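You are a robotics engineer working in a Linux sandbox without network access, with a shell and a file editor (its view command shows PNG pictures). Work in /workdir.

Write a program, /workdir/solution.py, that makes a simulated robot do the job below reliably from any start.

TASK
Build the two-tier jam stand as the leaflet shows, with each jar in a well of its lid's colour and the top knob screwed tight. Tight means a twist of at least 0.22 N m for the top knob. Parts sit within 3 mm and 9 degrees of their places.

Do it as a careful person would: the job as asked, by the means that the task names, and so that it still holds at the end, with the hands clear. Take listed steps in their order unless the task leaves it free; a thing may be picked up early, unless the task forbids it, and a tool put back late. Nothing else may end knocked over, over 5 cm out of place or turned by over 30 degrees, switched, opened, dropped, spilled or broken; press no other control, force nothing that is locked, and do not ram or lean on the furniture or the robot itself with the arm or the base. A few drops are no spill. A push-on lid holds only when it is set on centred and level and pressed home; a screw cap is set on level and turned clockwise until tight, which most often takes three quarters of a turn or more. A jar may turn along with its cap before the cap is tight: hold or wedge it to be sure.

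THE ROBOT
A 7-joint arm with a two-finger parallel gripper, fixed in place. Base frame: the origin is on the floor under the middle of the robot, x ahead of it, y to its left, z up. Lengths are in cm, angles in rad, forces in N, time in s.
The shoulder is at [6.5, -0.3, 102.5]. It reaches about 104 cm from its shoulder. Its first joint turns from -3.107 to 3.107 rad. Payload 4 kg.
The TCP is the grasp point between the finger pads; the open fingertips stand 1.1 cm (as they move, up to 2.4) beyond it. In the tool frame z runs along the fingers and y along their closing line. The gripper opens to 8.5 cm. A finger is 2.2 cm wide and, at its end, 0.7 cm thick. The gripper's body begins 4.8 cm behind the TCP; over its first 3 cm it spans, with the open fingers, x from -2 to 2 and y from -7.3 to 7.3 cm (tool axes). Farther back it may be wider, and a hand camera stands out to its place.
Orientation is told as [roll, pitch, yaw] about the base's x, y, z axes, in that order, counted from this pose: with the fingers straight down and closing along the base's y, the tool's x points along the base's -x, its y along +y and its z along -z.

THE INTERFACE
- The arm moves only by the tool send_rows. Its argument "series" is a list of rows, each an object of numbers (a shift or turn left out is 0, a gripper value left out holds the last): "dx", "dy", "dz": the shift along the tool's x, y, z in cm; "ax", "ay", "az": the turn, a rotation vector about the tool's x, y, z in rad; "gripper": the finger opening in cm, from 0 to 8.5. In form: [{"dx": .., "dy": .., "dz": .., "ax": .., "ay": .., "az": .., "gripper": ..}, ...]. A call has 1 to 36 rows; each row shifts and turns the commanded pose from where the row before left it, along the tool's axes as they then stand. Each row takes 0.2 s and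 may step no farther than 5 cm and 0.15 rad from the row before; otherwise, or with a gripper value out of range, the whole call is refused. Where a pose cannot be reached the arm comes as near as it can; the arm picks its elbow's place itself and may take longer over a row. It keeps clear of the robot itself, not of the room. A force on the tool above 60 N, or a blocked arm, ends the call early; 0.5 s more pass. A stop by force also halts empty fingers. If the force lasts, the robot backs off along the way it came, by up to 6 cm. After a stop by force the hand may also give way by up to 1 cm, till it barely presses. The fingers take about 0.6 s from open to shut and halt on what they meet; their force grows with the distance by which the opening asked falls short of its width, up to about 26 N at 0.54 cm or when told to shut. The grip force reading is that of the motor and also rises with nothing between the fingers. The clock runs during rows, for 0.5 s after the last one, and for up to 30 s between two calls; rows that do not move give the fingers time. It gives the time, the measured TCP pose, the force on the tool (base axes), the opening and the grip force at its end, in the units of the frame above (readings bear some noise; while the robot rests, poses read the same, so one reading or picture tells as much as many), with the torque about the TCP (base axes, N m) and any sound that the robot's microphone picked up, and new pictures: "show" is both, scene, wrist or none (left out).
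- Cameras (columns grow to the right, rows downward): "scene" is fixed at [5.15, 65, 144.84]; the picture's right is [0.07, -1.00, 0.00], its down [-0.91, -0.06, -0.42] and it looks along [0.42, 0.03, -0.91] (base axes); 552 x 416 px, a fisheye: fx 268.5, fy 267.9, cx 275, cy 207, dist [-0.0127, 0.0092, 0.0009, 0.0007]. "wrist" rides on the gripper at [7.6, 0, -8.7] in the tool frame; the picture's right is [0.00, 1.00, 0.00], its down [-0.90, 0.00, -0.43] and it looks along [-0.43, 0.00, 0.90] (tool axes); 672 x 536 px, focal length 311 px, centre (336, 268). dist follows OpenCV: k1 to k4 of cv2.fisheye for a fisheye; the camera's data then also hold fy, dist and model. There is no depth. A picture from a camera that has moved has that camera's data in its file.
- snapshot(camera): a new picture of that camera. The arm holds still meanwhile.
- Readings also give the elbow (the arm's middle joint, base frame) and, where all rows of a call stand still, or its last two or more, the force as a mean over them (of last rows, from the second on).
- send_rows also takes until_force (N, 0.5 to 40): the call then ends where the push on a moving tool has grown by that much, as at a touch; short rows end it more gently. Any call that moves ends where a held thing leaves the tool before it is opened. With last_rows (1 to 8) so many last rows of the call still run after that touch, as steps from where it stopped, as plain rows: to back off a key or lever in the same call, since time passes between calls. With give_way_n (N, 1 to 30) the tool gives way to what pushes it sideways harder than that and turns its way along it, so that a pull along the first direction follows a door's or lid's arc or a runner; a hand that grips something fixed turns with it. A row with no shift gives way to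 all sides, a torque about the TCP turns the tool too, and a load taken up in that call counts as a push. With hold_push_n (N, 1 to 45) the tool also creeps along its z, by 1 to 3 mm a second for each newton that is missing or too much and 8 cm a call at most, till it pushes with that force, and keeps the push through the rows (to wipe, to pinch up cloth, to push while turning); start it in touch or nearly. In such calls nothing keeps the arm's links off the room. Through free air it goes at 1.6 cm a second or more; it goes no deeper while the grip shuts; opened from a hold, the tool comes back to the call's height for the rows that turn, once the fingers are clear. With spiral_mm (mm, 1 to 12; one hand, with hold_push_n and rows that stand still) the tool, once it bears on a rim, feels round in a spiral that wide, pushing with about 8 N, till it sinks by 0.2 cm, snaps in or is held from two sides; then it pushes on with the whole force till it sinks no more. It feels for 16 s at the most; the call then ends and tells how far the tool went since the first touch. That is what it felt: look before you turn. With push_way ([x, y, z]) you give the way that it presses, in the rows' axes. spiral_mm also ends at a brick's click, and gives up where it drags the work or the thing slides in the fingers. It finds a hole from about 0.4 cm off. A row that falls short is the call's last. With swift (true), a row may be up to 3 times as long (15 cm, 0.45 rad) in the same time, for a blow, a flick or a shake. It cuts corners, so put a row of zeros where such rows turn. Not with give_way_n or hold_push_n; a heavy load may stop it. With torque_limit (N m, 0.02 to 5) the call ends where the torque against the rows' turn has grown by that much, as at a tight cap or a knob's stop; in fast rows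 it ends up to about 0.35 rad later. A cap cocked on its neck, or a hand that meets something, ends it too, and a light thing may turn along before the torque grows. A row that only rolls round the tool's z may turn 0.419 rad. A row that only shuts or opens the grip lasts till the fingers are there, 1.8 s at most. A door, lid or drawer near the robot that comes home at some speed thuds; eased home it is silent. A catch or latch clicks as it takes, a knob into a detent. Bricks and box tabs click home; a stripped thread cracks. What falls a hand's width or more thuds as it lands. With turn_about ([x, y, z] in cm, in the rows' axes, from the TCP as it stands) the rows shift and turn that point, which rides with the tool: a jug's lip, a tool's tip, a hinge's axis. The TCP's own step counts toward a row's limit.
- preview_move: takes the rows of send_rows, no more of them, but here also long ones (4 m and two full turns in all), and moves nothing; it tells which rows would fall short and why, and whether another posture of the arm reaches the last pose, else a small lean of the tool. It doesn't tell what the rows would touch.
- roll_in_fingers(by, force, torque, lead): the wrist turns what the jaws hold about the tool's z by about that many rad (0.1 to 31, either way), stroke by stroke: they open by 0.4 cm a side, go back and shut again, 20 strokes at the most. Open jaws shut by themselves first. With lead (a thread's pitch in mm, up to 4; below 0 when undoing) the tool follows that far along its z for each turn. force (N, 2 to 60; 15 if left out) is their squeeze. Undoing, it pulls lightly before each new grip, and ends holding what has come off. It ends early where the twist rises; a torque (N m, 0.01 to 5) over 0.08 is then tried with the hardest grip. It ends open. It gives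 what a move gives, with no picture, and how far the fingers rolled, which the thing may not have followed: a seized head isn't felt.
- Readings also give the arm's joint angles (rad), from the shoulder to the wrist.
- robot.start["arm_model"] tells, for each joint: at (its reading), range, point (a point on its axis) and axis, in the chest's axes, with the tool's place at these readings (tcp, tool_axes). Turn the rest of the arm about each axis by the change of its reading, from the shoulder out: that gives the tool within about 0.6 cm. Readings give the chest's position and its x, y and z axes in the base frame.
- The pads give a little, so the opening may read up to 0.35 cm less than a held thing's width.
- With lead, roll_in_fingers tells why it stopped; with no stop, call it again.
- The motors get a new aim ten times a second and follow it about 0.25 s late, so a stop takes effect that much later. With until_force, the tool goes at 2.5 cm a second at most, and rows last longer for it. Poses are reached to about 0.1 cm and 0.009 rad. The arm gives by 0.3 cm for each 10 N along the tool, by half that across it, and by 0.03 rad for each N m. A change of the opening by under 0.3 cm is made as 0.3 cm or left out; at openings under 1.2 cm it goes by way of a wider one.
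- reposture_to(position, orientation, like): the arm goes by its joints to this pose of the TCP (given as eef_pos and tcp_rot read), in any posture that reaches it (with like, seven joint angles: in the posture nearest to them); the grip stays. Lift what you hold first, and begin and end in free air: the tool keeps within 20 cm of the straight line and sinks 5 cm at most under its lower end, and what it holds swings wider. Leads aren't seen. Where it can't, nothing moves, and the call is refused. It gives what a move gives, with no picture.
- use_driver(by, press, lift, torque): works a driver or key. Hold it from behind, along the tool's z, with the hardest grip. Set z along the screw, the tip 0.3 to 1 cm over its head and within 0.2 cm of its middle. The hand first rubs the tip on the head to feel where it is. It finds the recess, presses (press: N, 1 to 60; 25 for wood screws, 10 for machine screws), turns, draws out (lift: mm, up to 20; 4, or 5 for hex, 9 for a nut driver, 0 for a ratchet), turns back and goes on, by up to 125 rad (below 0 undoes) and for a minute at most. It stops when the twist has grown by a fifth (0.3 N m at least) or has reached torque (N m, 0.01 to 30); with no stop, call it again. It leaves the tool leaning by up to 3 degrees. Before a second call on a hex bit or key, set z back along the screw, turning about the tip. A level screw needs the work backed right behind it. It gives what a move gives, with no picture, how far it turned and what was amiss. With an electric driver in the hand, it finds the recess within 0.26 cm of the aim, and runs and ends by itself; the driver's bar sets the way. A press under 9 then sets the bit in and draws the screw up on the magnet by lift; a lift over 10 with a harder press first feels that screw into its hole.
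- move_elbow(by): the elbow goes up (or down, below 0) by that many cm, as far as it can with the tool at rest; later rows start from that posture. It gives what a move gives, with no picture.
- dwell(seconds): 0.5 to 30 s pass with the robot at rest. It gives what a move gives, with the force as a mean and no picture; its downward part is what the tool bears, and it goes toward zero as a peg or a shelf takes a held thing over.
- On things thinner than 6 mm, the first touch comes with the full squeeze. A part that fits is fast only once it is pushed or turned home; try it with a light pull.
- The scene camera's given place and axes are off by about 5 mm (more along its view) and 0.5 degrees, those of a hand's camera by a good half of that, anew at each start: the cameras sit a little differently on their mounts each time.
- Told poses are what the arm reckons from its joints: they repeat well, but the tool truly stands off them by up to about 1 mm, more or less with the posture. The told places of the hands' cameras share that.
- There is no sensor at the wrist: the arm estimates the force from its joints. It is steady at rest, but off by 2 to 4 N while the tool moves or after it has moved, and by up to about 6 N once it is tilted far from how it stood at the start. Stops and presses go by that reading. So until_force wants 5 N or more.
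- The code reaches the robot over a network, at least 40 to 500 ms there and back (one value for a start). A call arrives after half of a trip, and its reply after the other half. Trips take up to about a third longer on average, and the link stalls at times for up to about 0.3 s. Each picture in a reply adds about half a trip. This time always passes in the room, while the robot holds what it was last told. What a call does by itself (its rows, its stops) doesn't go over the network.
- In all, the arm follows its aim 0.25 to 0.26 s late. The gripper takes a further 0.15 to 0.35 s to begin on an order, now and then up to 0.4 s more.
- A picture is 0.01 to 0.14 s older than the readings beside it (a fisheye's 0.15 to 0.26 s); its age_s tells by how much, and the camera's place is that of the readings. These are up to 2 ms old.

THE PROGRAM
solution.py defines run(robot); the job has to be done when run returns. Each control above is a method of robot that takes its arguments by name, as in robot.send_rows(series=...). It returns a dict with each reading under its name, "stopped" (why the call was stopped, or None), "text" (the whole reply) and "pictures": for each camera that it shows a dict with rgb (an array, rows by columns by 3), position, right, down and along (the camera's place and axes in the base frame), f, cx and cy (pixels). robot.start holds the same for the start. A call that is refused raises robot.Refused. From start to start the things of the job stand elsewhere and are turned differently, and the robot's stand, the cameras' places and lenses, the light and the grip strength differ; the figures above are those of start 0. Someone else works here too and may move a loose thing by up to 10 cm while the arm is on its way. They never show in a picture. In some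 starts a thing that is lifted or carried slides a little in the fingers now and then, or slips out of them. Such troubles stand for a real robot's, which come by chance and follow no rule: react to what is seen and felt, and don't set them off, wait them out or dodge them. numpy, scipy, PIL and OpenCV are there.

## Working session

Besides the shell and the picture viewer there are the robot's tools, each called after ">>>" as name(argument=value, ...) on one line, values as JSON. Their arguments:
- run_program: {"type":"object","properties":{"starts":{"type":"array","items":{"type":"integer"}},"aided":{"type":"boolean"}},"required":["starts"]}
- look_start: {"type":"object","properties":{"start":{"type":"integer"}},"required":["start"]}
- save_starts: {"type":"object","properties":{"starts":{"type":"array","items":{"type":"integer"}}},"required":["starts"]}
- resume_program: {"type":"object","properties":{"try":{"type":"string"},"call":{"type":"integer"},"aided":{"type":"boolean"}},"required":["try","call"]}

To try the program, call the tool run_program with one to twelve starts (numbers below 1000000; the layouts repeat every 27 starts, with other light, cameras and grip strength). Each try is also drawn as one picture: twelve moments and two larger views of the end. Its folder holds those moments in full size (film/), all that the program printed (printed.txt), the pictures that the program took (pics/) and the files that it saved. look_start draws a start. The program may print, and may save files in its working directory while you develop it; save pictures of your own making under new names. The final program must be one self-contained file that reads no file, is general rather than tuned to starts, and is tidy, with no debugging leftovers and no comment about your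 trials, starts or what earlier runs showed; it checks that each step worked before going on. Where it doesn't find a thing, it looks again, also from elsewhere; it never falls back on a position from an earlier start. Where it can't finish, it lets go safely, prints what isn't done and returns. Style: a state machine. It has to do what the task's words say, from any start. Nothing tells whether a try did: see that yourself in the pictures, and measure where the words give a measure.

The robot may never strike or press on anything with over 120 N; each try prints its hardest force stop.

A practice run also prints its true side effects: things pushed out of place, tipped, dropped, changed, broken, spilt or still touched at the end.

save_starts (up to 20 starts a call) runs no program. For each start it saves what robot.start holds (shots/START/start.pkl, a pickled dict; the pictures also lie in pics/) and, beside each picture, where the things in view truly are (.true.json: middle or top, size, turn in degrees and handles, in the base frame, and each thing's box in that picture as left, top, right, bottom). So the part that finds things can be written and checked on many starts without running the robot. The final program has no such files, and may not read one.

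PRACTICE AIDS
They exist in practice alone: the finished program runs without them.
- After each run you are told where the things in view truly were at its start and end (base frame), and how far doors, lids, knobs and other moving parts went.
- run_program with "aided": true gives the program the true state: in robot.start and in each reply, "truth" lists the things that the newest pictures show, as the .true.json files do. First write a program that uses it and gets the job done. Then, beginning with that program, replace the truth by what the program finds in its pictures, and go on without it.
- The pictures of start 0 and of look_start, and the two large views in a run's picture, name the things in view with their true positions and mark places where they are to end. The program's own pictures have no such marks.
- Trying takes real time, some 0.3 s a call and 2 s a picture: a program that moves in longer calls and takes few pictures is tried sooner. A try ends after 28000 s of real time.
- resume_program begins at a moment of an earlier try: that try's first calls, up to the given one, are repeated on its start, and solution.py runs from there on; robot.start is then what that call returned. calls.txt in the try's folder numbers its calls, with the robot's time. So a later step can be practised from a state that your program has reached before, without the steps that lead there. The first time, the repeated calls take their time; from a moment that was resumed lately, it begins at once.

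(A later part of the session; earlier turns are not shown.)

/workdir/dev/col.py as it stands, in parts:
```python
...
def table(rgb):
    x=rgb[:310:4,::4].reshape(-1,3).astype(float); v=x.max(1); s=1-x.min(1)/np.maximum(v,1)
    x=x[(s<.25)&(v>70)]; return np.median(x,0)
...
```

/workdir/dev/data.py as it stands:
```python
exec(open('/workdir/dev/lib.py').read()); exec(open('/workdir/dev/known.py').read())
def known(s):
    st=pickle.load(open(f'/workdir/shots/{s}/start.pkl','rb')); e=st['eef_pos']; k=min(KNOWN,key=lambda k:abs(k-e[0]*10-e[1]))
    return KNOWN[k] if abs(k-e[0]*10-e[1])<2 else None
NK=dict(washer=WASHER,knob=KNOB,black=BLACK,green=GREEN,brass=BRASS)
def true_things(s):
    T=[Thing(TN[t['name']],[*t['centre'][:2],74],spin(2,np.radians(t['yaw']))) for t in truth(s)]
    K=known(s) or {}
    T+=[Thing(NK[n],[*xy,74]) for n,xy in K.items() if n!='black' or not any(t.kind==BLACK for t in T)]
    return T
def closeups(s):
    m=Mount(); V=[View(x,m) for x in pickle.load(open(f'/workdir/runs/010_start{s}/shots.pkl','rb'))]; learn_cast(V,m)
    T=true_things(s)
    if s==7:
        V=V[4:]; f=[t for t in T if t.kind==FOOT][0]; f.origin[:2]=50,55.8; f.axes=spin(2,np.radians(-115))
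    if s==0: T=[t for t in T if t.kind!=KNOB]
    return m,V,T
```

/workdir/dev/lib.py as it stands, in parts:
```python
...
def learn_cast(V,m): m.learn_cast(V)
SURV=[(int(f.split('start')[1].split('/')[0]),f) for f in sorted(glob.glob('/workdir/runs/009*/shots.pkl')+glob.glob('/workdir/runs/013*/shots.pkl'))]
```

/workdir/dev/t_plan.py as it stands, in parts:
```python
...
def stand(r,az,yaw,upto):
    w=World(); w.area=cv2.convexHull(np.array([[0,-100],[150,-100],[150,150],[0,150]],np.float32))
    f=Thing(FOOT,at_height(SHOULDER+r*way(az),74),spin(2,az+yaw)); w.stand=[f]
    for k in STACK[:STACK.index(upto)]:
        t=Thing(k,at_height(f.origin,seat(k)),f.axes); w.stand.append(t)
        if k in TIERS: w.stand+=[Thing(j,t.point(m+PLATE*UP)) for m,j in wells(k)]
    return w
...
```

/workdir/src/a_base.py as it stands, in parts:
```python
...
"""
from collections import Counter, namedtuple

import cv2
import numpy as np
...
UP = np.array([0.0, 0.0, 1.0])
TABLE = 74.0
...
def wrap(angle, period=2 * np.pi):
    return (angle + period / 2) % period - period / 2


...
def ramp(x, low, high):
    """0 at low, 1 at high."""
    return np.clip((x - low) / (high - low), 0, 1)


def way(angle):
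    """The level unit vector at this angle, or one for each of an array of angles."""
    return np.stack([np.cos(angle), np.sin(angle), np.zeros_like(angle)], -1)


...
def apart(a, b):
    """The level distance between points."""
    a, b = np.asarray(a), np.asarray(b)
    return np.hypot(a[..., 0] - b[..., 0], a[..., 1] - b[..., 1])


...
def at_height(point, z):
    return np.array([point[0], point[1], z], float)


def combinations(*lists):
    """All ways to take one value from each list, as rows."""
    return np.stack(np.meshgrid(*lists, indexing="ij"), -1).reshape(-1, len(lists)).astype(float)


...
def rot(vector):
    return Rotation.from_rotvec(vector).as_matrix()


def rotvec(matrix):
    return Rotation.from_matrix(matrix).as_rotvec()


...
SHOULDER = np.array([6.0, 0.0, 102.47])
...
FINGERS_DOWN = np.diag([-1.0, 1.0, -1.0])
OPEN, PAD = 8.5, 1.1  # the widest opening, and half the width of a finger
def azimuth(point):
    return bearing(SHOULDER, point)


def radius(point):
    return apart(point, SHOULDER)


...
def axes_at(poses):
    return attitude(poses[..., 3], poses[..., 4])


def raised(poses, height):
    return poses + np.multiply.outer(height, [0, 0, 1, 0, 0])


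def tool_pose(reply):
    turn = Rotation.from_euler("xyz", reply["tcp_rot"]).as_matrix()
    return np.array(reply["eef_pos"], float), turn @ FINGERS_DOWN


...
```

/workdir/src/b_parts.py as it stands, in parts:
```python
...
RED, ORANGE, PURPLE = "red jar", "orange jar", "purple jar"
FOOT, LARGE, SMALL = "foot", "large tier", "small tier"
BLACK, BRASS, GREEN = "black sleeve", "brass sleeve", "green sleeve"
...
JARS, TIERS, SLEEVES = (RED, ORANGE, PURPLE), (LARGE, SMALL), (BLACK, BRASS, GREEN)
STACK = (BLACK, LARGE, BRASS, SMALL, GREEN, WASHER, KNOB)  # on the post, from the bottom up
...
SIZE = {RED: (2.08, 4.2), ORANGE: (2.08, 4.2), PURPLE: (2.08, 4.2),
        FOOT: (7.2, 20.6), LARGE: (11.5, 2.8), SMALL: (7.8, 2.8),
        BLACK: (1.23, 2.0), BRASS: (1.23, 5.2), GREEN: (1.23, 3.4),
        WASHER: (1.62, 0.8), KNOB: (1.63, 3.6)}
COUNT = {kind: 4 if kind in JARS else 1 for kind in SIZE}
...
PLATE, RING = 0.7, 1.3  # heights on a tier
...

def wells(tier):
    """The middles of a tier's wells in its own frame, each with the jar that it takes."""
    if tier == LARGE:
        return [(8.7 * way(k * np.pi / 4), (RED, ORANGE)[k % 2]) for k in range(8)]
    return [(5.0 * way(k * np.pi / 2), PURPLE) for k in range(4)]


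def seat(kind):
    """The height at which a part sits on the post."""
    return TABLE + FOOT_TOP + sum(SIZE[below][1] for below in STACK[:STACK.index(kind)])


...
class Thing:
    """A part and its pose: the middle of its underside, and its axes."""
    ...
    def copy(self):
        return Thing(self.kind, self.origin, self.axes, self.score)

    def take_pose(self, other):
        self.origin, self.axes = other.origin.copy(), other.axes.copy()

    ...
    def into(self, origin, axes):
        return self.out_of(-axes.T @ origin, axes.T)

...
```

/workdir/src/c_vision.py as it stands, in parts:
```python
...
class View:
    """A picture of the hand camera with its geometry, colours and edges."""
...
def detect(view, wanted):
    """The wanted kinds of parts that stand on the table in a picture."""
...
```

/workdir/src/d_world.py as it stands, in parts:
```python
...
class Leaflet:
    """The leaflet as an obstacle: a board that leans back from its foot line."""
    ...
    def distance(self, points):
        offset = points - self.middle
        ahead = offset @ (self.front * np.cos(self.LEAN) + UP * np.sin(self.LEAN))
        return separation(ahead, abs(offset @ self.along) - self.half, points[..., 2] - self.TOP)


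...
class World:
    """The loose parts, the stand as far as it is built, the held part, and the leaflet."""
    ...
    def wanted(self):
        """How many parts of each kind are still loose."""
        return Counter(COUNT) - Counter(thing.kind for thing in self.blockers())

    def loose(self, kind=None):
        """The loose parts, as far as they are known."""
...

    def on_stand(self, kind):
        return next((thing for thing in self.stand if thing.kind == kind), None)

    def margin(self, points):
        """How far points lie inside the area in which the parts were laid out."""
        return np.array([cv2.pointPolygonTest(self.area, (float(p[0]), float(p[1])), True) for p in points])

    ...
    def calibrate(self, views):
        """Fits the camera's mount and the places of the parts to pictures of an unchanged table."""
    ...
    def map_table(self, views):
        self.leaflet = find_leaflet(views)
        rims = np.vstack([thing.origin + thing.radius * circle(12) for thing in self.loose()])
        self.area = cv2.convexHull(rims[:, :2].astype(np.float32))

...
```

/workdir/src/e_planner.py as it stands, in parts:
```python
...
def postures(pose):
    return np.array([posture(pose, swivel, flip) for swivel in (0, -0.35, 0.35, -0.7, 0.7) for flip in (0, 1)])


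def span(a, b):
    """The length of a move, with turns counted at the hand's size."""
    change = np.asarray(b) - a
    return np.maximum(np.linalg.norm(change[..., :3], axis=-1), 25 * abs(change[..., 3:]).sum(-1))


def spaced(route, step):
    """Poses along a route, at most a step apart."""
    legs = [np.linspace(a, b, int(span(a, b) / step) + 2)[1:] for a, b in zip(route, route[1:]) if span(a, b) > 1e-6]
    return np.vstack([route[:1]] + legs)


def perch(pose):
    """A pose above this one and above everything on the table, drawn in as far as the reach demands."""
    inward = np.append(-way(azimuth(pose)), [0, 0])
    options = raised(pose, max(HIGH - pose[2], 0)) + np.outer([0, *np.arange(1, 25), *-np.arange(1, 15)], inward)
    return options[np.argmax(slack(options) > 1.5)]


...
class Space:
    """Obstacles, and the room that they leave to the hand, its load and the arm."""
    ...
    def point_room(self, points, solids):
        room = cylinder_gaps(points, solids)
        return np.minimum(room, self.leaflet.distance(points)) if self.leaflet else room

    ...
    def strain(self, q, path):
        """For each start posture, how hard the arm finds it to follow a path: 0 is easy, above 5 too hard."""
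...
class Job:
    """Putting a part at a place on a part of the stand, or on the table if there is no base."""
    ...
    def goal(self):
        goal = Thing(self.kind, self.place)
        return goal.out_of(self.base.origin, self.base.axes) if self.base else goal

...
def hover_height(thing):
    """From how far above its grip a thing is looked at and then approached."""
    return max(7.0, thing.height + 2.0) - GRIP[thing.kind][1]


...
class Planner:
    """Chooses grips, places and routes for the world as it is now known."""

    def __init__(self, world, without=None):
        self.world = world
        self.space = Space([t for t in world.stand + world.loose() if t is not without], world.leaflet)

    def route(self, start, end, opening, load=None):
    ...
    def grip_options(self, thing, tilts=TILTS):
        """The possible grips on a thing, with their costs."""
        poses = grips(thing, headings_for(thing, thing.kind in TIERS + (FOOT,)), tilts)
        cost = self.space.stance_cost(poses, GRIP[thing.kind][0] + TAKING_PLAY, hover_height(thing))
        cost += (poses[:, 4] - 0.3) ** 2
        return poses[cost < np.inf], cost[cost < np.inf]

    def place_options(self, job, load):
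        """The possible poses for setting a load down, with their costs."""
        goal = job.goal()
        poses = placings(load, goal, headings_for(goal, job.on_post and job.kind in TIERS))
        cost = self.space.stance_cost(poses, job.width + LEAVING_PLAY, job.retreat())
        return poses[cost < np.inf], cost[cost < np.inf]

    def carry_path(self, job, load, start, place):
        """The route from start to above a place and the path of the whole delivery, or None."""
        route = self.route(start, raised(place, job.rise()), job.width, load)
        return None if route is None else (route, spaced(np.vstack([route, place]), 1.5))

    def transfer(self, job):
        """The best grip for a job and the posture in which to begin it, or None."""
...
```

View /workdir/start0/pics/000_scene.png

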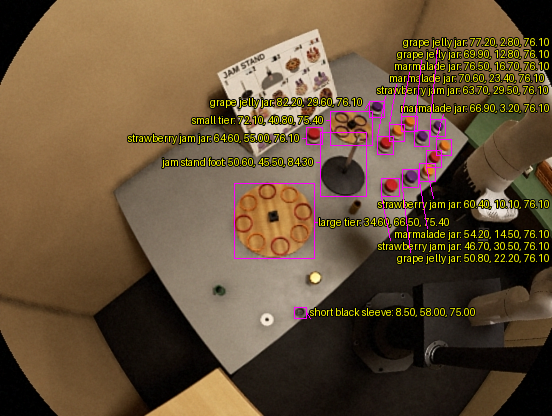

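View /workdir/runs/012_start0/film.png

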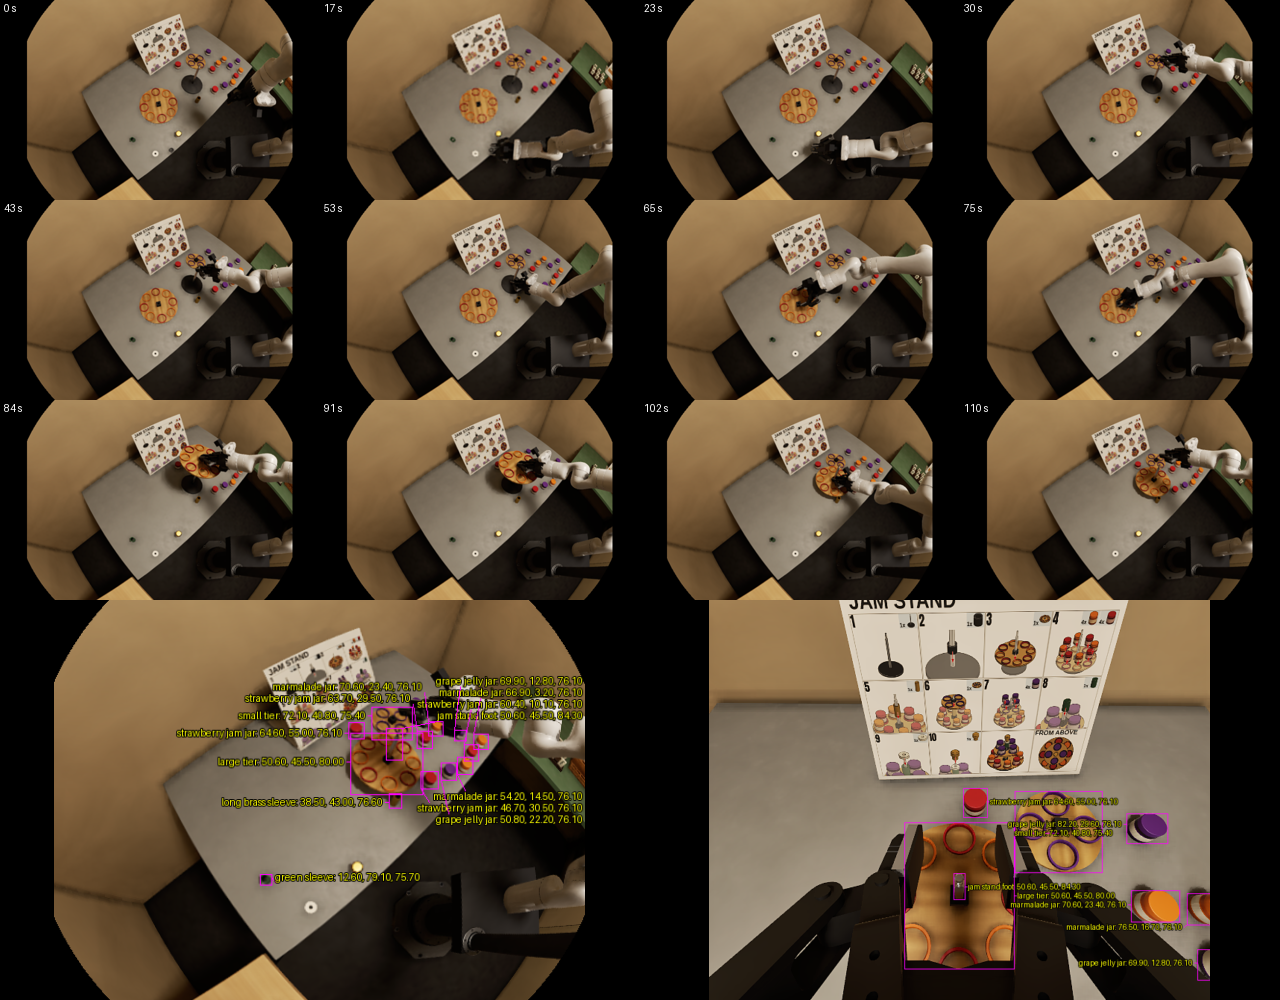

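```bash
cd /workdir && cat > src/f_arm.py <<'EOF'


# ---------------------------------------------------------------- moving the arm

class Halted(Exception):
    """A move did not go as it should: the hand met something, lost its load or found no way."""


class Arm:
    """Moves the hand through poses, and keeps track of the pose that the robot was last told."""
    MOST_ROWS = 36

    def __init__(self, robot):
        self.robot, self.reply = robot, robot.start
        self.point, self.axes = tool_pose(robot.start)
        self.doubt = 1.0

    @property
    def pose(self):
        facing = azimuth(self.point)
        heading = facing + wrap(np.arctan2(self.axes[0, 1], -self.axes[1, 1]) - facing)
        return np.array([*self.point, heading, np.arctan2(self.axes[2, 0], -self.axes[2, 2])])

    @property
    def joints(self):
        return np.array(self.reply["joint angles"], float)

    @property
    def width(self):
        return float(self.reply["grip_width"])

    def read(self, reply, astray=False):
        """Takes in a reply; after a move that ended astray, the measured pose counts for more."""
        self.reply = reply
        point, axes = tool_pose(reply)
        turn = rotvec(axes @ self.axes.T)
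        astray = astray or np.linalg.norm(point - self.point) > 0.4 or np.linalg.norm(turn) > 0.04
        share = 1.0 if astray else self.doubt
        self.point, self.axes = self.point + share * (point - self.point), rot(share * turn) @ self.axes
        self.doubt = 1.0 if astray else max(share / (1 + share), 0.2)

    def send(self, poses, **options):
        """Goes through these poses, one for each row, and gives the reason if it was stopped."""
        for first in range(0, len(poses), self.MOST_ROWS):
            rows, point, axes = [], self.point, self.axes
            for pose in poses[first:first + self.MOST_ROWS]:
                step = np.append((pose[:3] - point) @ axes, rotvec(axes.T @ axes_at(pose)))
                rows.append(dict(zip(("dx", "dy", "dz", "ax", "ay", "az"), step.tolist())))
                point, axes = pose[:3], axes_at(pose)
            reply = self.robot.send_rows(series=rows, **options)
            self.point, self.axes = point, axes
            self.read(reply, bool(reply["stopped"]))
            if reply["stopped"] or np.linalg.norm(self.point - point) > 1.5:
                return reply["stopped"] or "a pose was out of reach"
        return None

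    def follow(self, route, step=3.3):
        """Goes through free air along a route, easing into and out of each leg."""
        corners, legs = [self.pose, *route], []
        for a, b in zip(corners, corners[1:]):
            if span(a, b) > 0.02:
                shares = (1 - np.cos(np.linspace(0, np.pi, int(1.6 * span(a, b) / step) + 3))) / 2
                legs.extend(a + np.outer(shares[1:], b - a))
        stop = self.send(legs)
        if stop:
            raise Halted(stop)

    def feel_down(self, end, marks=(), force=8.0):
        """Goes down to a pose, slowly near the marked heights, and tells whether it touched something."""
        start, heights = self.pose, [self.point[2]]
        while heights[-1] > end[2]:
            slow = any(-0.5 < heights[-1] - mark < 0.7 for mark in (*marks, end[2]))
            heights.append(max(heights[-1] - (0.2 if slow else 0.5), end[2]))
        return bool(self.send([at_pose(end if i else start, z) for i, z in enumerate(heights)][1:], until_force=force))

    def grip(self, opening):
        """Opens or shuts the fingers and gives the opening that they reach."""
        for _ in range(3):
            self.read(self.robot.send_rows(series=[{"gripper": float(opening)}]))
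            if not opening or abs(self.width - opening) < 0.4:
                break
        return self.width

    def reposture(self, pose, joints):
        """Goes to a pose in the posture nearest to these joint angles, or else as the arm is."""
        angles = Rotation.from_matrix(axes_at(pose) @ FINGERS_DOWN).as_euler("xyz")
        try:
            reply = self.robot.reposture_to(position=pose[:3].tolist(), orientation=angles.tolist(),
                                            like=joints.tolist())
        except self.robot.Refused:
            return self.follow(arc(self.pose, pose))
        self.point, self.axes = pose[:3].copy(), axes_at(pose)
        self.read(reply, bool(reply["stopped"]))
        if reply["stopped"]:
            raise Halted(reply["stopped"])

    def picture(self):
        self.reply = self.robot.send_rows(series=[{}], show="wrist")
        return self.reply
EOF
python - <<'EOF'
import re
p='/workdir/src/a_base.py'; s=open(p).read()
s=s.replace('''def tool_pose(reply):''','''def at_pose(pose, z):
    return raised(pose, z - pose[2])


def ring_pose(angle, distance, z, tilt):
    """The pose at this azimuth and distance from the shoulder that heads outward."""
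    return np.array([*at_height(SHOULDER + distance * way(angle), z), angle, tilt])


def arc(start, end):
    """A route from one pose to another that leads round the shoulder."""
    count = int(abs(azimuth(end) - azimuth(start)) / 0.5) + 2
    route = np.linspace(start, end, count)
    angles, distances = np.linspace(*[(azimuth(pose), radius(pose)) for pose in (start, end)], count).T
    route[:, :2] = (SHOULDER + distances[:, None] * way(angles))[:, :2]
    return route


def tool_pose(reply):''')
s=s.replace("from collections import Counter, namedtuple\n","from collections import Counter, namedtuple\nfrom enum import Enum\n")
open(p,'w').write(s)
EOF
cat > dev/t_time.py <<'EOF'
exec(open('/workdir/dev/lib.py').read())
import os
WS={}
for s,f in SURV:
    w=World(); V=[View(x,w.mount) for x in pickle.load(open(f,'rb'))]; w.mount.learn_cast(V)
    for v in V: w.add(detect(v,SIZE))
    w.calibrate(V); w.map_table(V)
    WS[s]=dict(things=[(t.kind,t.origin,t.axes,t.score) for t in w.loose()],leaflet=w.leaflet.__dict__,area=w.area)
pickle.dump(WS,open('/workdir/dev/worlds.pkl','wb'))
EOF
time python dev/t_time.py
```

```text
real	1m16.518s
user	1m16.658s
sys	0m0.576s
```

```bash
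cd /workdir && python - <<'EOF'
p='/workdir/src/e_planner.py'; s=open(p).read()
s=s.replace('''    def __init__(self, world, without=None):
        self.world = world
        self.space = Space([t for t in world.stand + world.loose() if t is not without], world.leaflet)
''','''    def __init__(self, world, without=None, things=None):
        self.world = world
        self.space = Space([t for t in things or world.obstacles() if t is not without], world.leaflet)
''')
s=s.replace('''    def place_options(self, job, load):''','''    def reaches(self, thing):
        """Whether the arm gets at a thing with ease."""
        poses, costs = self.grip_options(thing)
        for i in np.argsort(costs)[:4]:
            approach = self.route(perch(poses[i]), raised(poses[i], hover_height(thing)), OPEN)
            if approach is not None:
                path = spaced(np.vstack([approach, poses[i]]), 1.5)
                if costs[i] + self.space.strain(postures(approach[0]), path).min() < 4:
                    return True
        return False

    def place_options(self, job, load):''')
s+='''

# ---------------------------------------------------------------- choosing the next job

def all_goals(origin, axes):
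    """Each part where it is to end, in the leaflet's order, for a foot with this pose."""
    goals = [Thing(FOOT, origin, axes)]
    for kind in STACK:
        part = Thing(kind, at_height(origin, seat(kind)), axes)
        goals += [part] + [Thing(jar, part.point(middle + PLATE * UP)) for middle, jar in wells(kind)]
    return goals


def open_places(world):
    """The places of the leaflet's first step that is not done: (kind, place on the base, base)."""
    for kind in STACK:
        part = world.on_stand(kind)
        if not part:
            return [(kind, (seat(kind) - TABLE) * UP, world.stand[0])]
        empty = [(jar, middle + PLATE * UP, part) for middle, jar in wells(kind)
                 if all(apart(t.origin, part.point(middle)) > 1 for t in world.riders(part))]
        if empty:
            return empty
    return []


def building_site(world):
    """Where to build: at the foot if the arm can work there, else at the handiest place near it."""
    foot, steps = world.stand[0], np.arange(-24, 24.1, 1.5)

    def suits(places, play):
        behind = world.leaflet.distance(places) if world.leaflet else np.inf
        return (abs(radius(places) - 54) < 8 + play) & (behind > 16.5 - play)

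    places = foot.origin + combinations(steps, steps, [0])
    places = places[suits(places, 0) & (world.margin(places) > foot.radius)]
    if world.on_stand(LARGE) or suits(foot.origin, 3) or not len(places):
        return foot.origin
    cost = apart(places, foot.origin)
    for thing in world.loose():
        cost += (2 + 3 * thing.radius) * (apart(places, thing.origin) < zone(thing))
    return places[np.argmin(cost)]


def zone(thing):
    """How far from the post a loose part has to be for the large tier to go on."""
    return SIZE[FOOT if thing.kind in (BLACK, LARGE) else LARGE][0] + thing.radius + 1.3


def later_planner(world, site, kind):
    """A planner that sees only the stand, as it will be when a part of this kind is needed."""
    goals = all_goals(site, world.stand[0].axes)
    last = max(i for i, goal in enumerate(goals) if goal.kind == kind)
    return Planner(world, things=goals[:last + (kind in JARS)])


def in_the_way(world, site):
    """The loose parts that the stand would cover or cut off, the nearest first."""
    near = sorted((t for t in world.loose() if apart(t.origin, site) < 40), key=lambda t: apart(t.origin, site))
    return (t for t in near if apart(t.origin, site) < zone(t) or not later_planner(world, site, t.kind).reaches(t))


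def asides(world, thing, site):
    """Jobs that set a part aside on a free and handy spot of the table."""
    steps = np.arange(-90, 90, 2.0)
    spots = combinations(SHOULDER[0] + steps, steps, [TABLE])
    spots = spots[(abs(radius(spots) - 55) < 20) & (apart(spots, site) > zone(thing) + 2.5)]
    others = Space([t for t in world.obstacles() if t is not thing], world.leaflet)
    room = others.point_room(spots + 0.5 * UP, others.solids) - thing.radius
    cost = 0.04 * apart(spots, thing.origin) + 4 * ramp(room, 6, 1.5) ** 2 + ((radius(spots) - 55) / 9) ** 2
    cost += 1.5 * ramp(apart(spots, site) - zone(thing), 8, 2)
    cost[(room < 1.5) | (world.margin(spots) < thing.radius) | (apart(spots, thing.origin) < 4)] = np.inf
    later = later_planner(world, site, thing.kind)
    for _ in range(12):
        spot = spots[np.argmin(cost)]
        if cost.min() < np.inf and later.reaches(Thing(thing.kind, spot, thing.axes)):
            yield Job(thing, spot)
        cost[apart(spots, spot) < 5] = np.inf


def possible_jobs(world):
    """The jobs that would bring the work on, the most fitting first."""
    foot, site = world.stand[0], building_site(world)
    if not world.on_stand(LARGE):
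        for thing in in_the_way(world, site):
            yield from islice(asides(world, thing, site), 4)
    if apart(site, foot.origin) > 0.5:
        yield Job(foot, site)
    jobs = [Job(thing, place, base) for kind, place, base in open_places(world) for thing in world.loose(kind)]
    jobs.sort(key=lambda job: 0.1 * apart(job.thing.origin, site) - radius(job.goal().origin))
    yield from jobs[:8]
    for thing in dict.fromkeys(job.thing for job in jobs):
        for near in sorted(world.loose(), key=lambda t: apart(t.origin, thing.origin) - t.radius)[:3]:
            yield from islice(asides(world, near, site), 3)


def next_job(world):
    """The first possible job for which there is a plan, and that plan."""
    for job in possible_jobs(world):
        plan = Planner(world, job.thing).transfer(job)
        if plan:
            return job, plan
    return None, None
'''
open(p,'w').write(s)
p='/workdir/src/a_base.py'; s=open(p).read()
s=s.replace("from enum import Enum\n","from enum import Enum\nfrom itertools import islice\n")
open(p,'w').write(s)
p='/workdir/src/b_parts.py'; s=open(p).read()
s=s.replace('''def wells(tier):
    """The middles of a tier's wells in its own frame, each with the jar that it takes."""
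    if tier == LARGE:
        return [(8.7 * way(k * np.pi / 4), (RED, ORANGE)[k % 2]) for k in range(8)]
    return [(5.0 * way(k * np.pi / 2), PURPLE) for k in range(4)]
''','''def wells(kind):
    """The middles of a part's wells in its own frame, each with the jar that it takes."""
    if kind == LARGE:
        return [(8.7 * way(k * np.pi / 4), (RED, ORANGE)[k % 2]) for k in range(8)]
    return [(5.0 * way(k * np.pi / 2), PURPLE) for k in range(4) if kind == SMALL]
''')
open(p,'w').write(s)
p='/workdir/src/d_world.py'; s=open(p).read()
s=s.replace('''    def on_stand(self, kind):''','''    def obstacles(self):
        loose = self.loose()
        return self.stand + loose + [t for t in self.guesses if t.score > 0.5 and t not in loose]

    def riders(self, tier):
        """The jars that stand on a tier."""
        return [thing for thing in self.stand if thing.kind in {jar for _, jar in wells(tier.kind)}]

    def on_stand(self, kind):''')
open(p,'w').write(s)
EOF
cat > dev/t_sim.py <<'EOF'
exec(open('/workdir/dev/data.py').read())
WS=pickle.load(open('/workdir/dev/worlds.pkl','rb'))
def world(s):
    d=WS[s]; w=World(); w.area=d['area']; w.leaflet=Leaflet.__new__(Leaflet); w.leaflet.__dict__=d['leaflet']
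    w.guesses=[Thing(*t) for t in d['things']]
    for t in true_things(s):
        if Counter(x.kind for x in w.guesses)[t.kind]<COUNT[t.kind] and all(apart(x.origin,t.origin)>2 for x in w.guesses): t.score=.8; w.guesses.append(t)
    f=w.loose(FOOT)[0]; w.guesses.remove(f); w.stand=[f]; f.axes=[t for t in true_things(s) if t.kind==FOOT][0].axes
    return w
for s in (map(int,sys.argv[1:]) if sys.argv[1:] else WS):
    w=world(s); out=[]; T0=time.time()
    print(s,'foot r',round(float(radius(w.stand[0].origin))),'missing',dict(w.wanted()-Counter(t.kind for t in w.loose())))
    for n in range(32):
        if not open_places(w): break
        t0=time.time(); job,plan=next_job(w)
        if not job: out.append('STUCK '+open_places(w)[0][0]+str([(round(float(radius(t.origin))),round(float(apart(t.origin,w.stand[0].origin)))) for t in w.loose(open_places(w)[0][0])])); break
        out.append(f"{'' if job.base else '*'}{job.kind[:3]}(r{radius(job.thing.origin):.0f} h{plan.grip[3]-azimuth(plan.grip):.1f} t{plan.grip[4]:.2f} {time.time()-t0:.0f}s)")
        g=job.goal()
        if not job.base: g.axes=job.thing.axes
        job.thing.take_pose(g)
        if job.base: w.guesses.remove(job.thing); w.stand.append(job.thing)
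    print('  ',' '.join(out),round(time.time()-T0),flush=True)
EOF
(timeout 550 python dev/t_sim.py 10 13 15 19 2 7 > /tmp/a.txt 2>&1 &) ; timeout 550 python dev/t_sim.py 1 11 12 16 20 21 ; sleep 5; cat /tmp/a.txt
```

```text
1 foot r 54 missing {}
   *sma(r69 h0.6 t0.30 1s) bla(r31 h-1.3 t0.93 1s) lar(r61 h-0.3 t0.93 1s) red(r39 h0.0 t0.15 0s) ora(r56 h1.1 t0.45 0s) ora(r55 h0.0 t0.00 0s) red(r38 h0.0 t0.00 4s) red(r79 h-0.3 t0.45 6s) ora(r54 h0.0 t0.30 0s) ora(r80 h0.3 t0.45 1s) red(r63 h-0.3 t0.15 0s) bra(r50 h0.5 t0.60 1s) sma(r68 h0.8 t0.60 0s) pur(r59 h0.8 t0.15 0s) pur(r47 h-0.5 t0.15 0s) pur(r50 h-0.3 t0.00 0s) pur(r65 h0.0 t0.30 0s) gre(r35 h-0.3 t0.00 0s) was(r45 h0.0 t0.30 0s) top(r43 h0.0 t0.00 0s) 17
10 foot r 46 missing {}
   *top(r57 h0.0 t0.30 0s) *pur(r42 h-0.5 t0.15 0s) bla(r53 h-0.8 t0.93 2s) lar(r75 h1.0 t0.93 1s) red(r51 h-0.8 t0.00 0s) ora(r37 h-0.3 t0.00 0s) ora(r44 h0.8 t0.00 0s) red(r63 h-0.3 t0.30 7s) red(r44 h0.0 t0.30 0s) ora(r51 h0.0 t0.15 0s) ora(r77 h-0.3 t0.30 6s) red(r63 h0.5 t0.15 0s) bra(r59 h0.0 t0.60 0s) sma(r67 h0.1 t0.45 0s) pur(r50 h0.8 t0.00 0s) pur(r58 h0.5 t0.15 1s) pur(r42 h0.5 t0.15 0s) pur(r48 h0.0 t0.15 0s) gre(r58 h0.0 t0.00 0s) was(r65 h0.0 t0.30 0s) top(r52 h0.0 t0.00 0s) 20Traceback (most recent call last):
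  File "/workdir/dev/t_sim.py", line 11, in <module>
    w=world(s); out=[]; T0=time.time()
  File "/workdir/dev/t_sim.py", line 4, in world
    d=WS[s]; w=World(); w.area=d['area']; w.leaflet=Leaflet.__new__(Leaflet); w.leaflet.__dict__=d['leaflet']
      ~~^^^
KeyError: 11
```

```bash
cd /workdir && python -c "
import pickle; print(list(pickle.load(open('dev/worlds.pkl','rb'))))"; cat /tmp/a.txt; timeout 550 python dev/t_sim.py 12 16 20 21 25 4; cat /tmp/a.txt
```

```text
[10, 13, 15, 19, 2, 7, 1, 12, 20, 21, 25, 4]
10 foot r 46 missing {}
   *top(r57 h0.0 t0.30 0s) *pur(r42 h-0.5 t0.15 0s) bla(r53 h-0.8 t0.93 2s) lar(r75 h1.0 t0.93 1s) red(r51 h-0.8 t0.00 0s) ora(r37 h-0.3 t0.00 0s) ora(r44 h0.8 t0.00 0s) red(r63 h-0.3 t0.30 7s) red(r44 h0.0 t0.30 0s) ora(r51 h0.0 t0.15 0s) ora(r77 h-0.3 t0.30 6s) red(r63 h0.5 t0.15 0s) bra(r59 h0.0 t0.60 0s) sma(r67 h0.1 t0.45 0s) pur(r50 h0.8 t0.00 0s) pur(r58 h0.5 t0.15 1s) pur(r42 h0.5 t0.15 0s) pur(r48 h0.0 t0.15 0s) gre(r58 h0.0 t0.00 0s) was(r65 h0.0 t0.30 0s) top(r52 h0.0 t0.00 0s) 20
12 foot r 65 missing {}
   *red(r56 h-0.0 t0.30 0s) *bra(r49 h0.0 t0.30 0s) *foo(r65 h-0.5 t0.30 1s) bla(r78 h0.8 t0.93 1s) *gre(r70 h0.0 t0.30 2s) *red(r56 h0.0 t0.30 9s) *red(r60 h0.0 t0.30 2s) *red(r56 h0.0 t0.30 13s) *red(r60 h0.0 t0.30 3s) *red(r56 h0.0 t0.30 9s) *red(r60 h0.0 t0.30 2s) *red(r56 h0.0 t0.30 10s) *red(r60 h0.0 t0.30 2s) *red(r56 h0.0 t0.30 10s) *red(r60 h0.0 t0.30 3s) *red(r56 h0.0 t0.30 9s) *red(r60 h0.0 t0.30 2s) *red(r56 h0.0 t0.30 9s) *red(r60 h0.0 t0.30 2s) *red(r56 h0.0 t0.30 9s) *red(r60 h0.0 t0.30 2s) *red(r56 h0.0 t0.30 10s) *red(r60 h0.0 t0.30 2s) *red(r56 h0.0 t0.30 9s) *red(r60 h0.0 t0.30 2s) *red(r56 h0.0 t0.30 10s) *red(r60 h0.0 t0.30 2s) *red(r56 h0.0 t0.30 9s) *red(r60 h0.0 t0.30 2s) *red(r56 h0.0 t0.30 9s) *red(r60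 h0.0 t0.30 2s) *red(r56 h0.0 t0.30 9s) 168
10 foot r 46 missing {}
   *top(r57 h0.0 t0.30 0s) *pur(r42 h-0.5 t0.15 0s) bla(r53 h-0.8 t0.93 2s) lar(r75 h1.0 t0.93 1s) red(r51 h-0.8 t0.00 0s) ora(r37 h-0.3 t0.00 0s) ora(r44 h0.8 t0.00 0s) red(r63 h-0.3 t0.30 7s) red(r44 h0.0 t0.30 0s) ora(r51 h0.0 t0.15 0s) ora(r77 h-0.3 t0.30 6s) red(r63 h0.5 t0.15 0s) bra(r59 h0.0 t0.60 0s) sma(r67 h0.1 t0.45 0s) pur(r50 h0.8 t0.00 0s) pur(r58 h0.5 t0.15 1s) pur(r42 h0.5 t0.15 0s) pur(r48 h0.0 t0.15 0s) gre(r58 h0.0 t0.00 0s) was(r65 h0.0 t0.30 0s) top(r52 h0.0 t0.00 0s) 20
13 foot r 65 missing {}
   *top(r54 h0.0 t0.30 0s) *foo(r65 h-0.2 t0.30 1s) bla(r62 h-0.3 t0.93 1s) lar(r68 h-0.7 t0.93 1s) red(r79 h0.5 t0.60 0s) ora(r46 h0.5 t0.15 1s) ora(r59 h0.3 t0.30 0s) red(r58 h0.0 t0.00 7s) red(r79 h0.0 t0.60 0s) ora(r65 h-0.0 t0.30 0s) ora(r71 h-0.3 t0.30 0s) red(r66 h0.3 t0.15 0s) bra(r55 h0.5 t0.60 0s) sma(r75 h0.5 t0.60 0s) pur(r68 h-1.1 t0.15 1s) pur(r51 h0.3 t0.15 0s) pur(r48 h0.3 t0.15 0s) pur(r75 h-0.0 t0.45 0s) gre(r54 h0.3 t0.60 0s) was(r46 h0.0 t0.30 0s) top(r49 h0.0 t0.00 0s) 14
15 foot r 64 missing {}
   *pur(r69 h0.0 t0.30 0s) bla(r48 h-1.1 t0.93 1s) lar(r60 h0.2 t0.93 1s) red(r46 h0.0 t0.15 1s) ora(r36 h1.3 t0.45 2s) ora(r58 h-0.3 t0.45 20s) red(r40 h0.0 t0.00 1s) red(r40 h0.0 t0.15 1s) ora(r85 h0.0 t0.60 0s) ora(r80 h-0.3 t0.45 0s) red(r61 h-0.3 t0.15 0s) bra(r35 h1.3 t0.60 0s) sma(r69 h0.5 t0.60 0s) pur(r57 h0.5 t0.15 0s) pur(r53 h-0.3 t0.15 0s) pur(r50 h-0.3 t0.15 0s) pur(r76 h0.0 t0.45 0s) gre(r35 h-0.3 t0.00 0s) was(r44 h0.0 t0.30 0s) *top(r50 h0.0 t0.30 0s) top(r56 h0.0 t0.00 0s) 29
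19 foot r 54 missing {}
   *gre(r58 h0.0 t0.15 1s) *red(r53 h0.0 t0.30 0s) *red(r68 h0.0 t0.30 0s) bla(r35 h-1.3 t0.93 2s) lar(r60 h-0.6 t0.93 1s) red(r66 h0.3 t0.15 0s) ora(r40 h-0.3 t-0.15 3s) ora(r60 h0.0 t0.00 0s) red(r56 h0.0 t0.45 4s) red(r61 h0.0 t0.30 0s) ora(r47 h0.0 t0.30 0s) ora(r81 h0.0 t0.45 0s) red(r70 h0.3 t0.15 0s) bra(r70 h-0.3 t0.60 1s) sma(r69 h0.5 t0.60 0s) pur(r42 h0.3 t0.15 0s) pur(r69 h0.0 t0.30 1s) pur(r49 h0.5 t0.30 0s) pur(r55 h0.0 t0.15 0s) gre(r56 h-0.3 t0.60 0s) was(r55 h0.0 t0.30 0s) STUCK top knob[(81, 29)] 15
2 foot r 66 missing {}
   *pur(r49 h0.5 t0.00 0s) *red(r51 h-0.3 t0.30 0s) *foo(r66 h-0.2 t0.30 1s) bla(r63 h-0.8 t0.93 1s) lar(r89 h0.7 t1.05 1s) red(r65 h0.0 t0.15 0s) ora(r43 h0.5 t0.15 2s) ora(r47 h0.0 t0.00 0s) red(r35 h0.0 t0.00 1s) red(r34 h0.0 t0.00 0s) ora(r43 h-0.0 t0.15 0s) ora(r65 h0.0 t0.30 0s) red(r46 h0.3 t0.00 0s) bra(r53 h-0.0 t0.60 0s) sma(r58 h-0.3 t0.60 0s) pur(r45 h0.0 t0.15 0s) pur(r43 h0.3 t0.15 0s) pur(r53 h0.3 t0.00 0s) pur(r52 h0.0 t0.30 0s) gre(r56 h-0.5 t0.75 0s) was(r57 h0.0 t0.30 0s) top(r33 h0.0 t0.00 0s) 9
7 foot r 72 missing {}
   *bra(r60 h0.0 t0.30 0s) *red(r58 h-0.3 t0.15 0s) *pur(r53 h0.0 t0.30 0s) *foo(r72 h0.3 t0.30 1s) bla(r58 h-0.5 t0.93 1s) lar(r79 h-0.2 t0.93 1s) ora(r55 h0.0 t0.15 0s) red(r56 h0.8 t0.15 0s) ora(r72 h-0.3 t0.60 9s) red(r56 h0.0 t0.00 0s) red(r61 h0.0 t0.30 0s) ora(r62 h0.0 t0.30 0s) red(r71 h-0.0 t0.15 0s) ora(r92 h0.0 t1.05 1s) bra(r50 h-0.5 t0.60 0s) sma(r88 h0.0 t0.75 0s) pur(r49 h0.0 t0.15 0s) pur(r65 h-0.3 t0.15 0s) pur(r71 h-0.3 t0.30 0s) pur(r67 h0.0 t0.30 0s) gre(r63 h-0.3 t0.60 0s) was(r67 h0.0 t0.30 0s) top(r57 h0.0 t0.00 0s) 17Traceback (most recent call last):
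  File "/workdir/dev/t_sim.py", line 11, in <module>
    w=world(s); out=[]; T0=time.time()
  File "/workdir/dev/t_sim.py", line 4, in world
    d=WS[s]; w=World(); w.area=d['area']; w.leaflet=Leaflet.__new__(Leaflet); w.leaflet.__dict__=d['leaflet']
      ~~^^^
KeyError: 16
```

```bash
cd /workdir && cat > dev/t_dbg.py <<'EOF'
src=open('/workdir/dev/t_sim.py').read(); exec(src[:src.index('for s in (map')])
def adv(w,n):
    for i in range(n):
        job,plan=next_job(w); g=job.goal()
        if not job.base: g.axes=job.thing.axes
        job.thing.take_pose(g)
        if job.base: w.guesses.remove(job.thing); w.stand.append(job.thing)
def why(w,job):
    P=Planner(w,job.thing); poses,costs=P.grip_options(job.thing); print(job.kind,'at',job.thing.origin.round(1),'r',radius(job.thing.origin).round(1),'goal',job.goal().origin.round(1),'grips',len(poses),'leaf',w.leaflet.distance(job.thing.origin).round(1),w.leaflet.distance(job.goal().origin).round(1))
    for g,c in sorted(zip(poses.tolist(),costs),key=lambda x:x[1])[:14]:
        g=np.array(g); load=job.thing.into(g[:3],axes_at(g)); po,pc=P.place_options(job,load); s=f'  h{g[3]-azimuth(g):.2f} t{g[4]} c{c:.1f} places{len(po)}'
        ap=P.route(perch(g),raised(g,hover_height(job.thing)),OPEN); s+=f' approach {ap is not None}'
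        for i in np.argsort(pc)[:3]:
            d=P.carry_path(job,load,raised(g,1.),po[i]); s+=f' | h{po[i][3]-azimuth(po[i]):.2f} c{pc[i]:.1f} '
            if d and ap is not None: s+=f"strain {P.space.strain(postures(ap[0]),np.vstack([spaced(np.vstack([ap,g]),1.5),d[1]])).min():.1f}"
            else: s+='noroute'
        print(s)
if __name__=='__main__':
    w=world(12); adv(w,4); k,p,b=open_places(w)[0]; why(w,Job(w.loose(k)[0],p,b))
    w=world(19); adv(w,21); t=w.loose(KNOB)[0]; print(w.stand[0].origin)
    for j in islice(asides(w,t,w.stand[0].origin),2): why(w,j)
EOF
python dev/t_dbg.py
```

```text
large tier at [62.2 55.6 74. ] r 79.1 goal [59.  30.7 78. ] grips 8 leaf 15.9 18.7
  h0.72 t0.6 c0.3 places0 approach True
  h-0.86 t0.6 c0.4 places0 approach True
  h0.72 t0.45 c0.5 places0 approach True
  h-0.86 t0.75 c0.5 places0 approach True
  h0.73 t0.75 c0.6 places0 approach True
  h-0.86 t0.93 c0.7 places2 approach True | h-0.64 c0.6 noroute | h0.95 c0.8 noroute
  h-0.86 t1.05 c0.9 places2 approach True | h-0.64 c0.6 noroute | h0.96 c0.8 noroute
  h-0.86 t0.45 c1.3 places0 approach True
[59.44874515  8.22763302 74.        ]
top knob at [86.7 -2.8 74. ] r 80.8 goal [ 62. -14.  74.] grips 0 leaf -1.4 23.1
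top knob at [86.7 -2.8 74. ] r 80.8 goal [ 58. -18.  74.] grips 0 leaf -1.4 27.4
```

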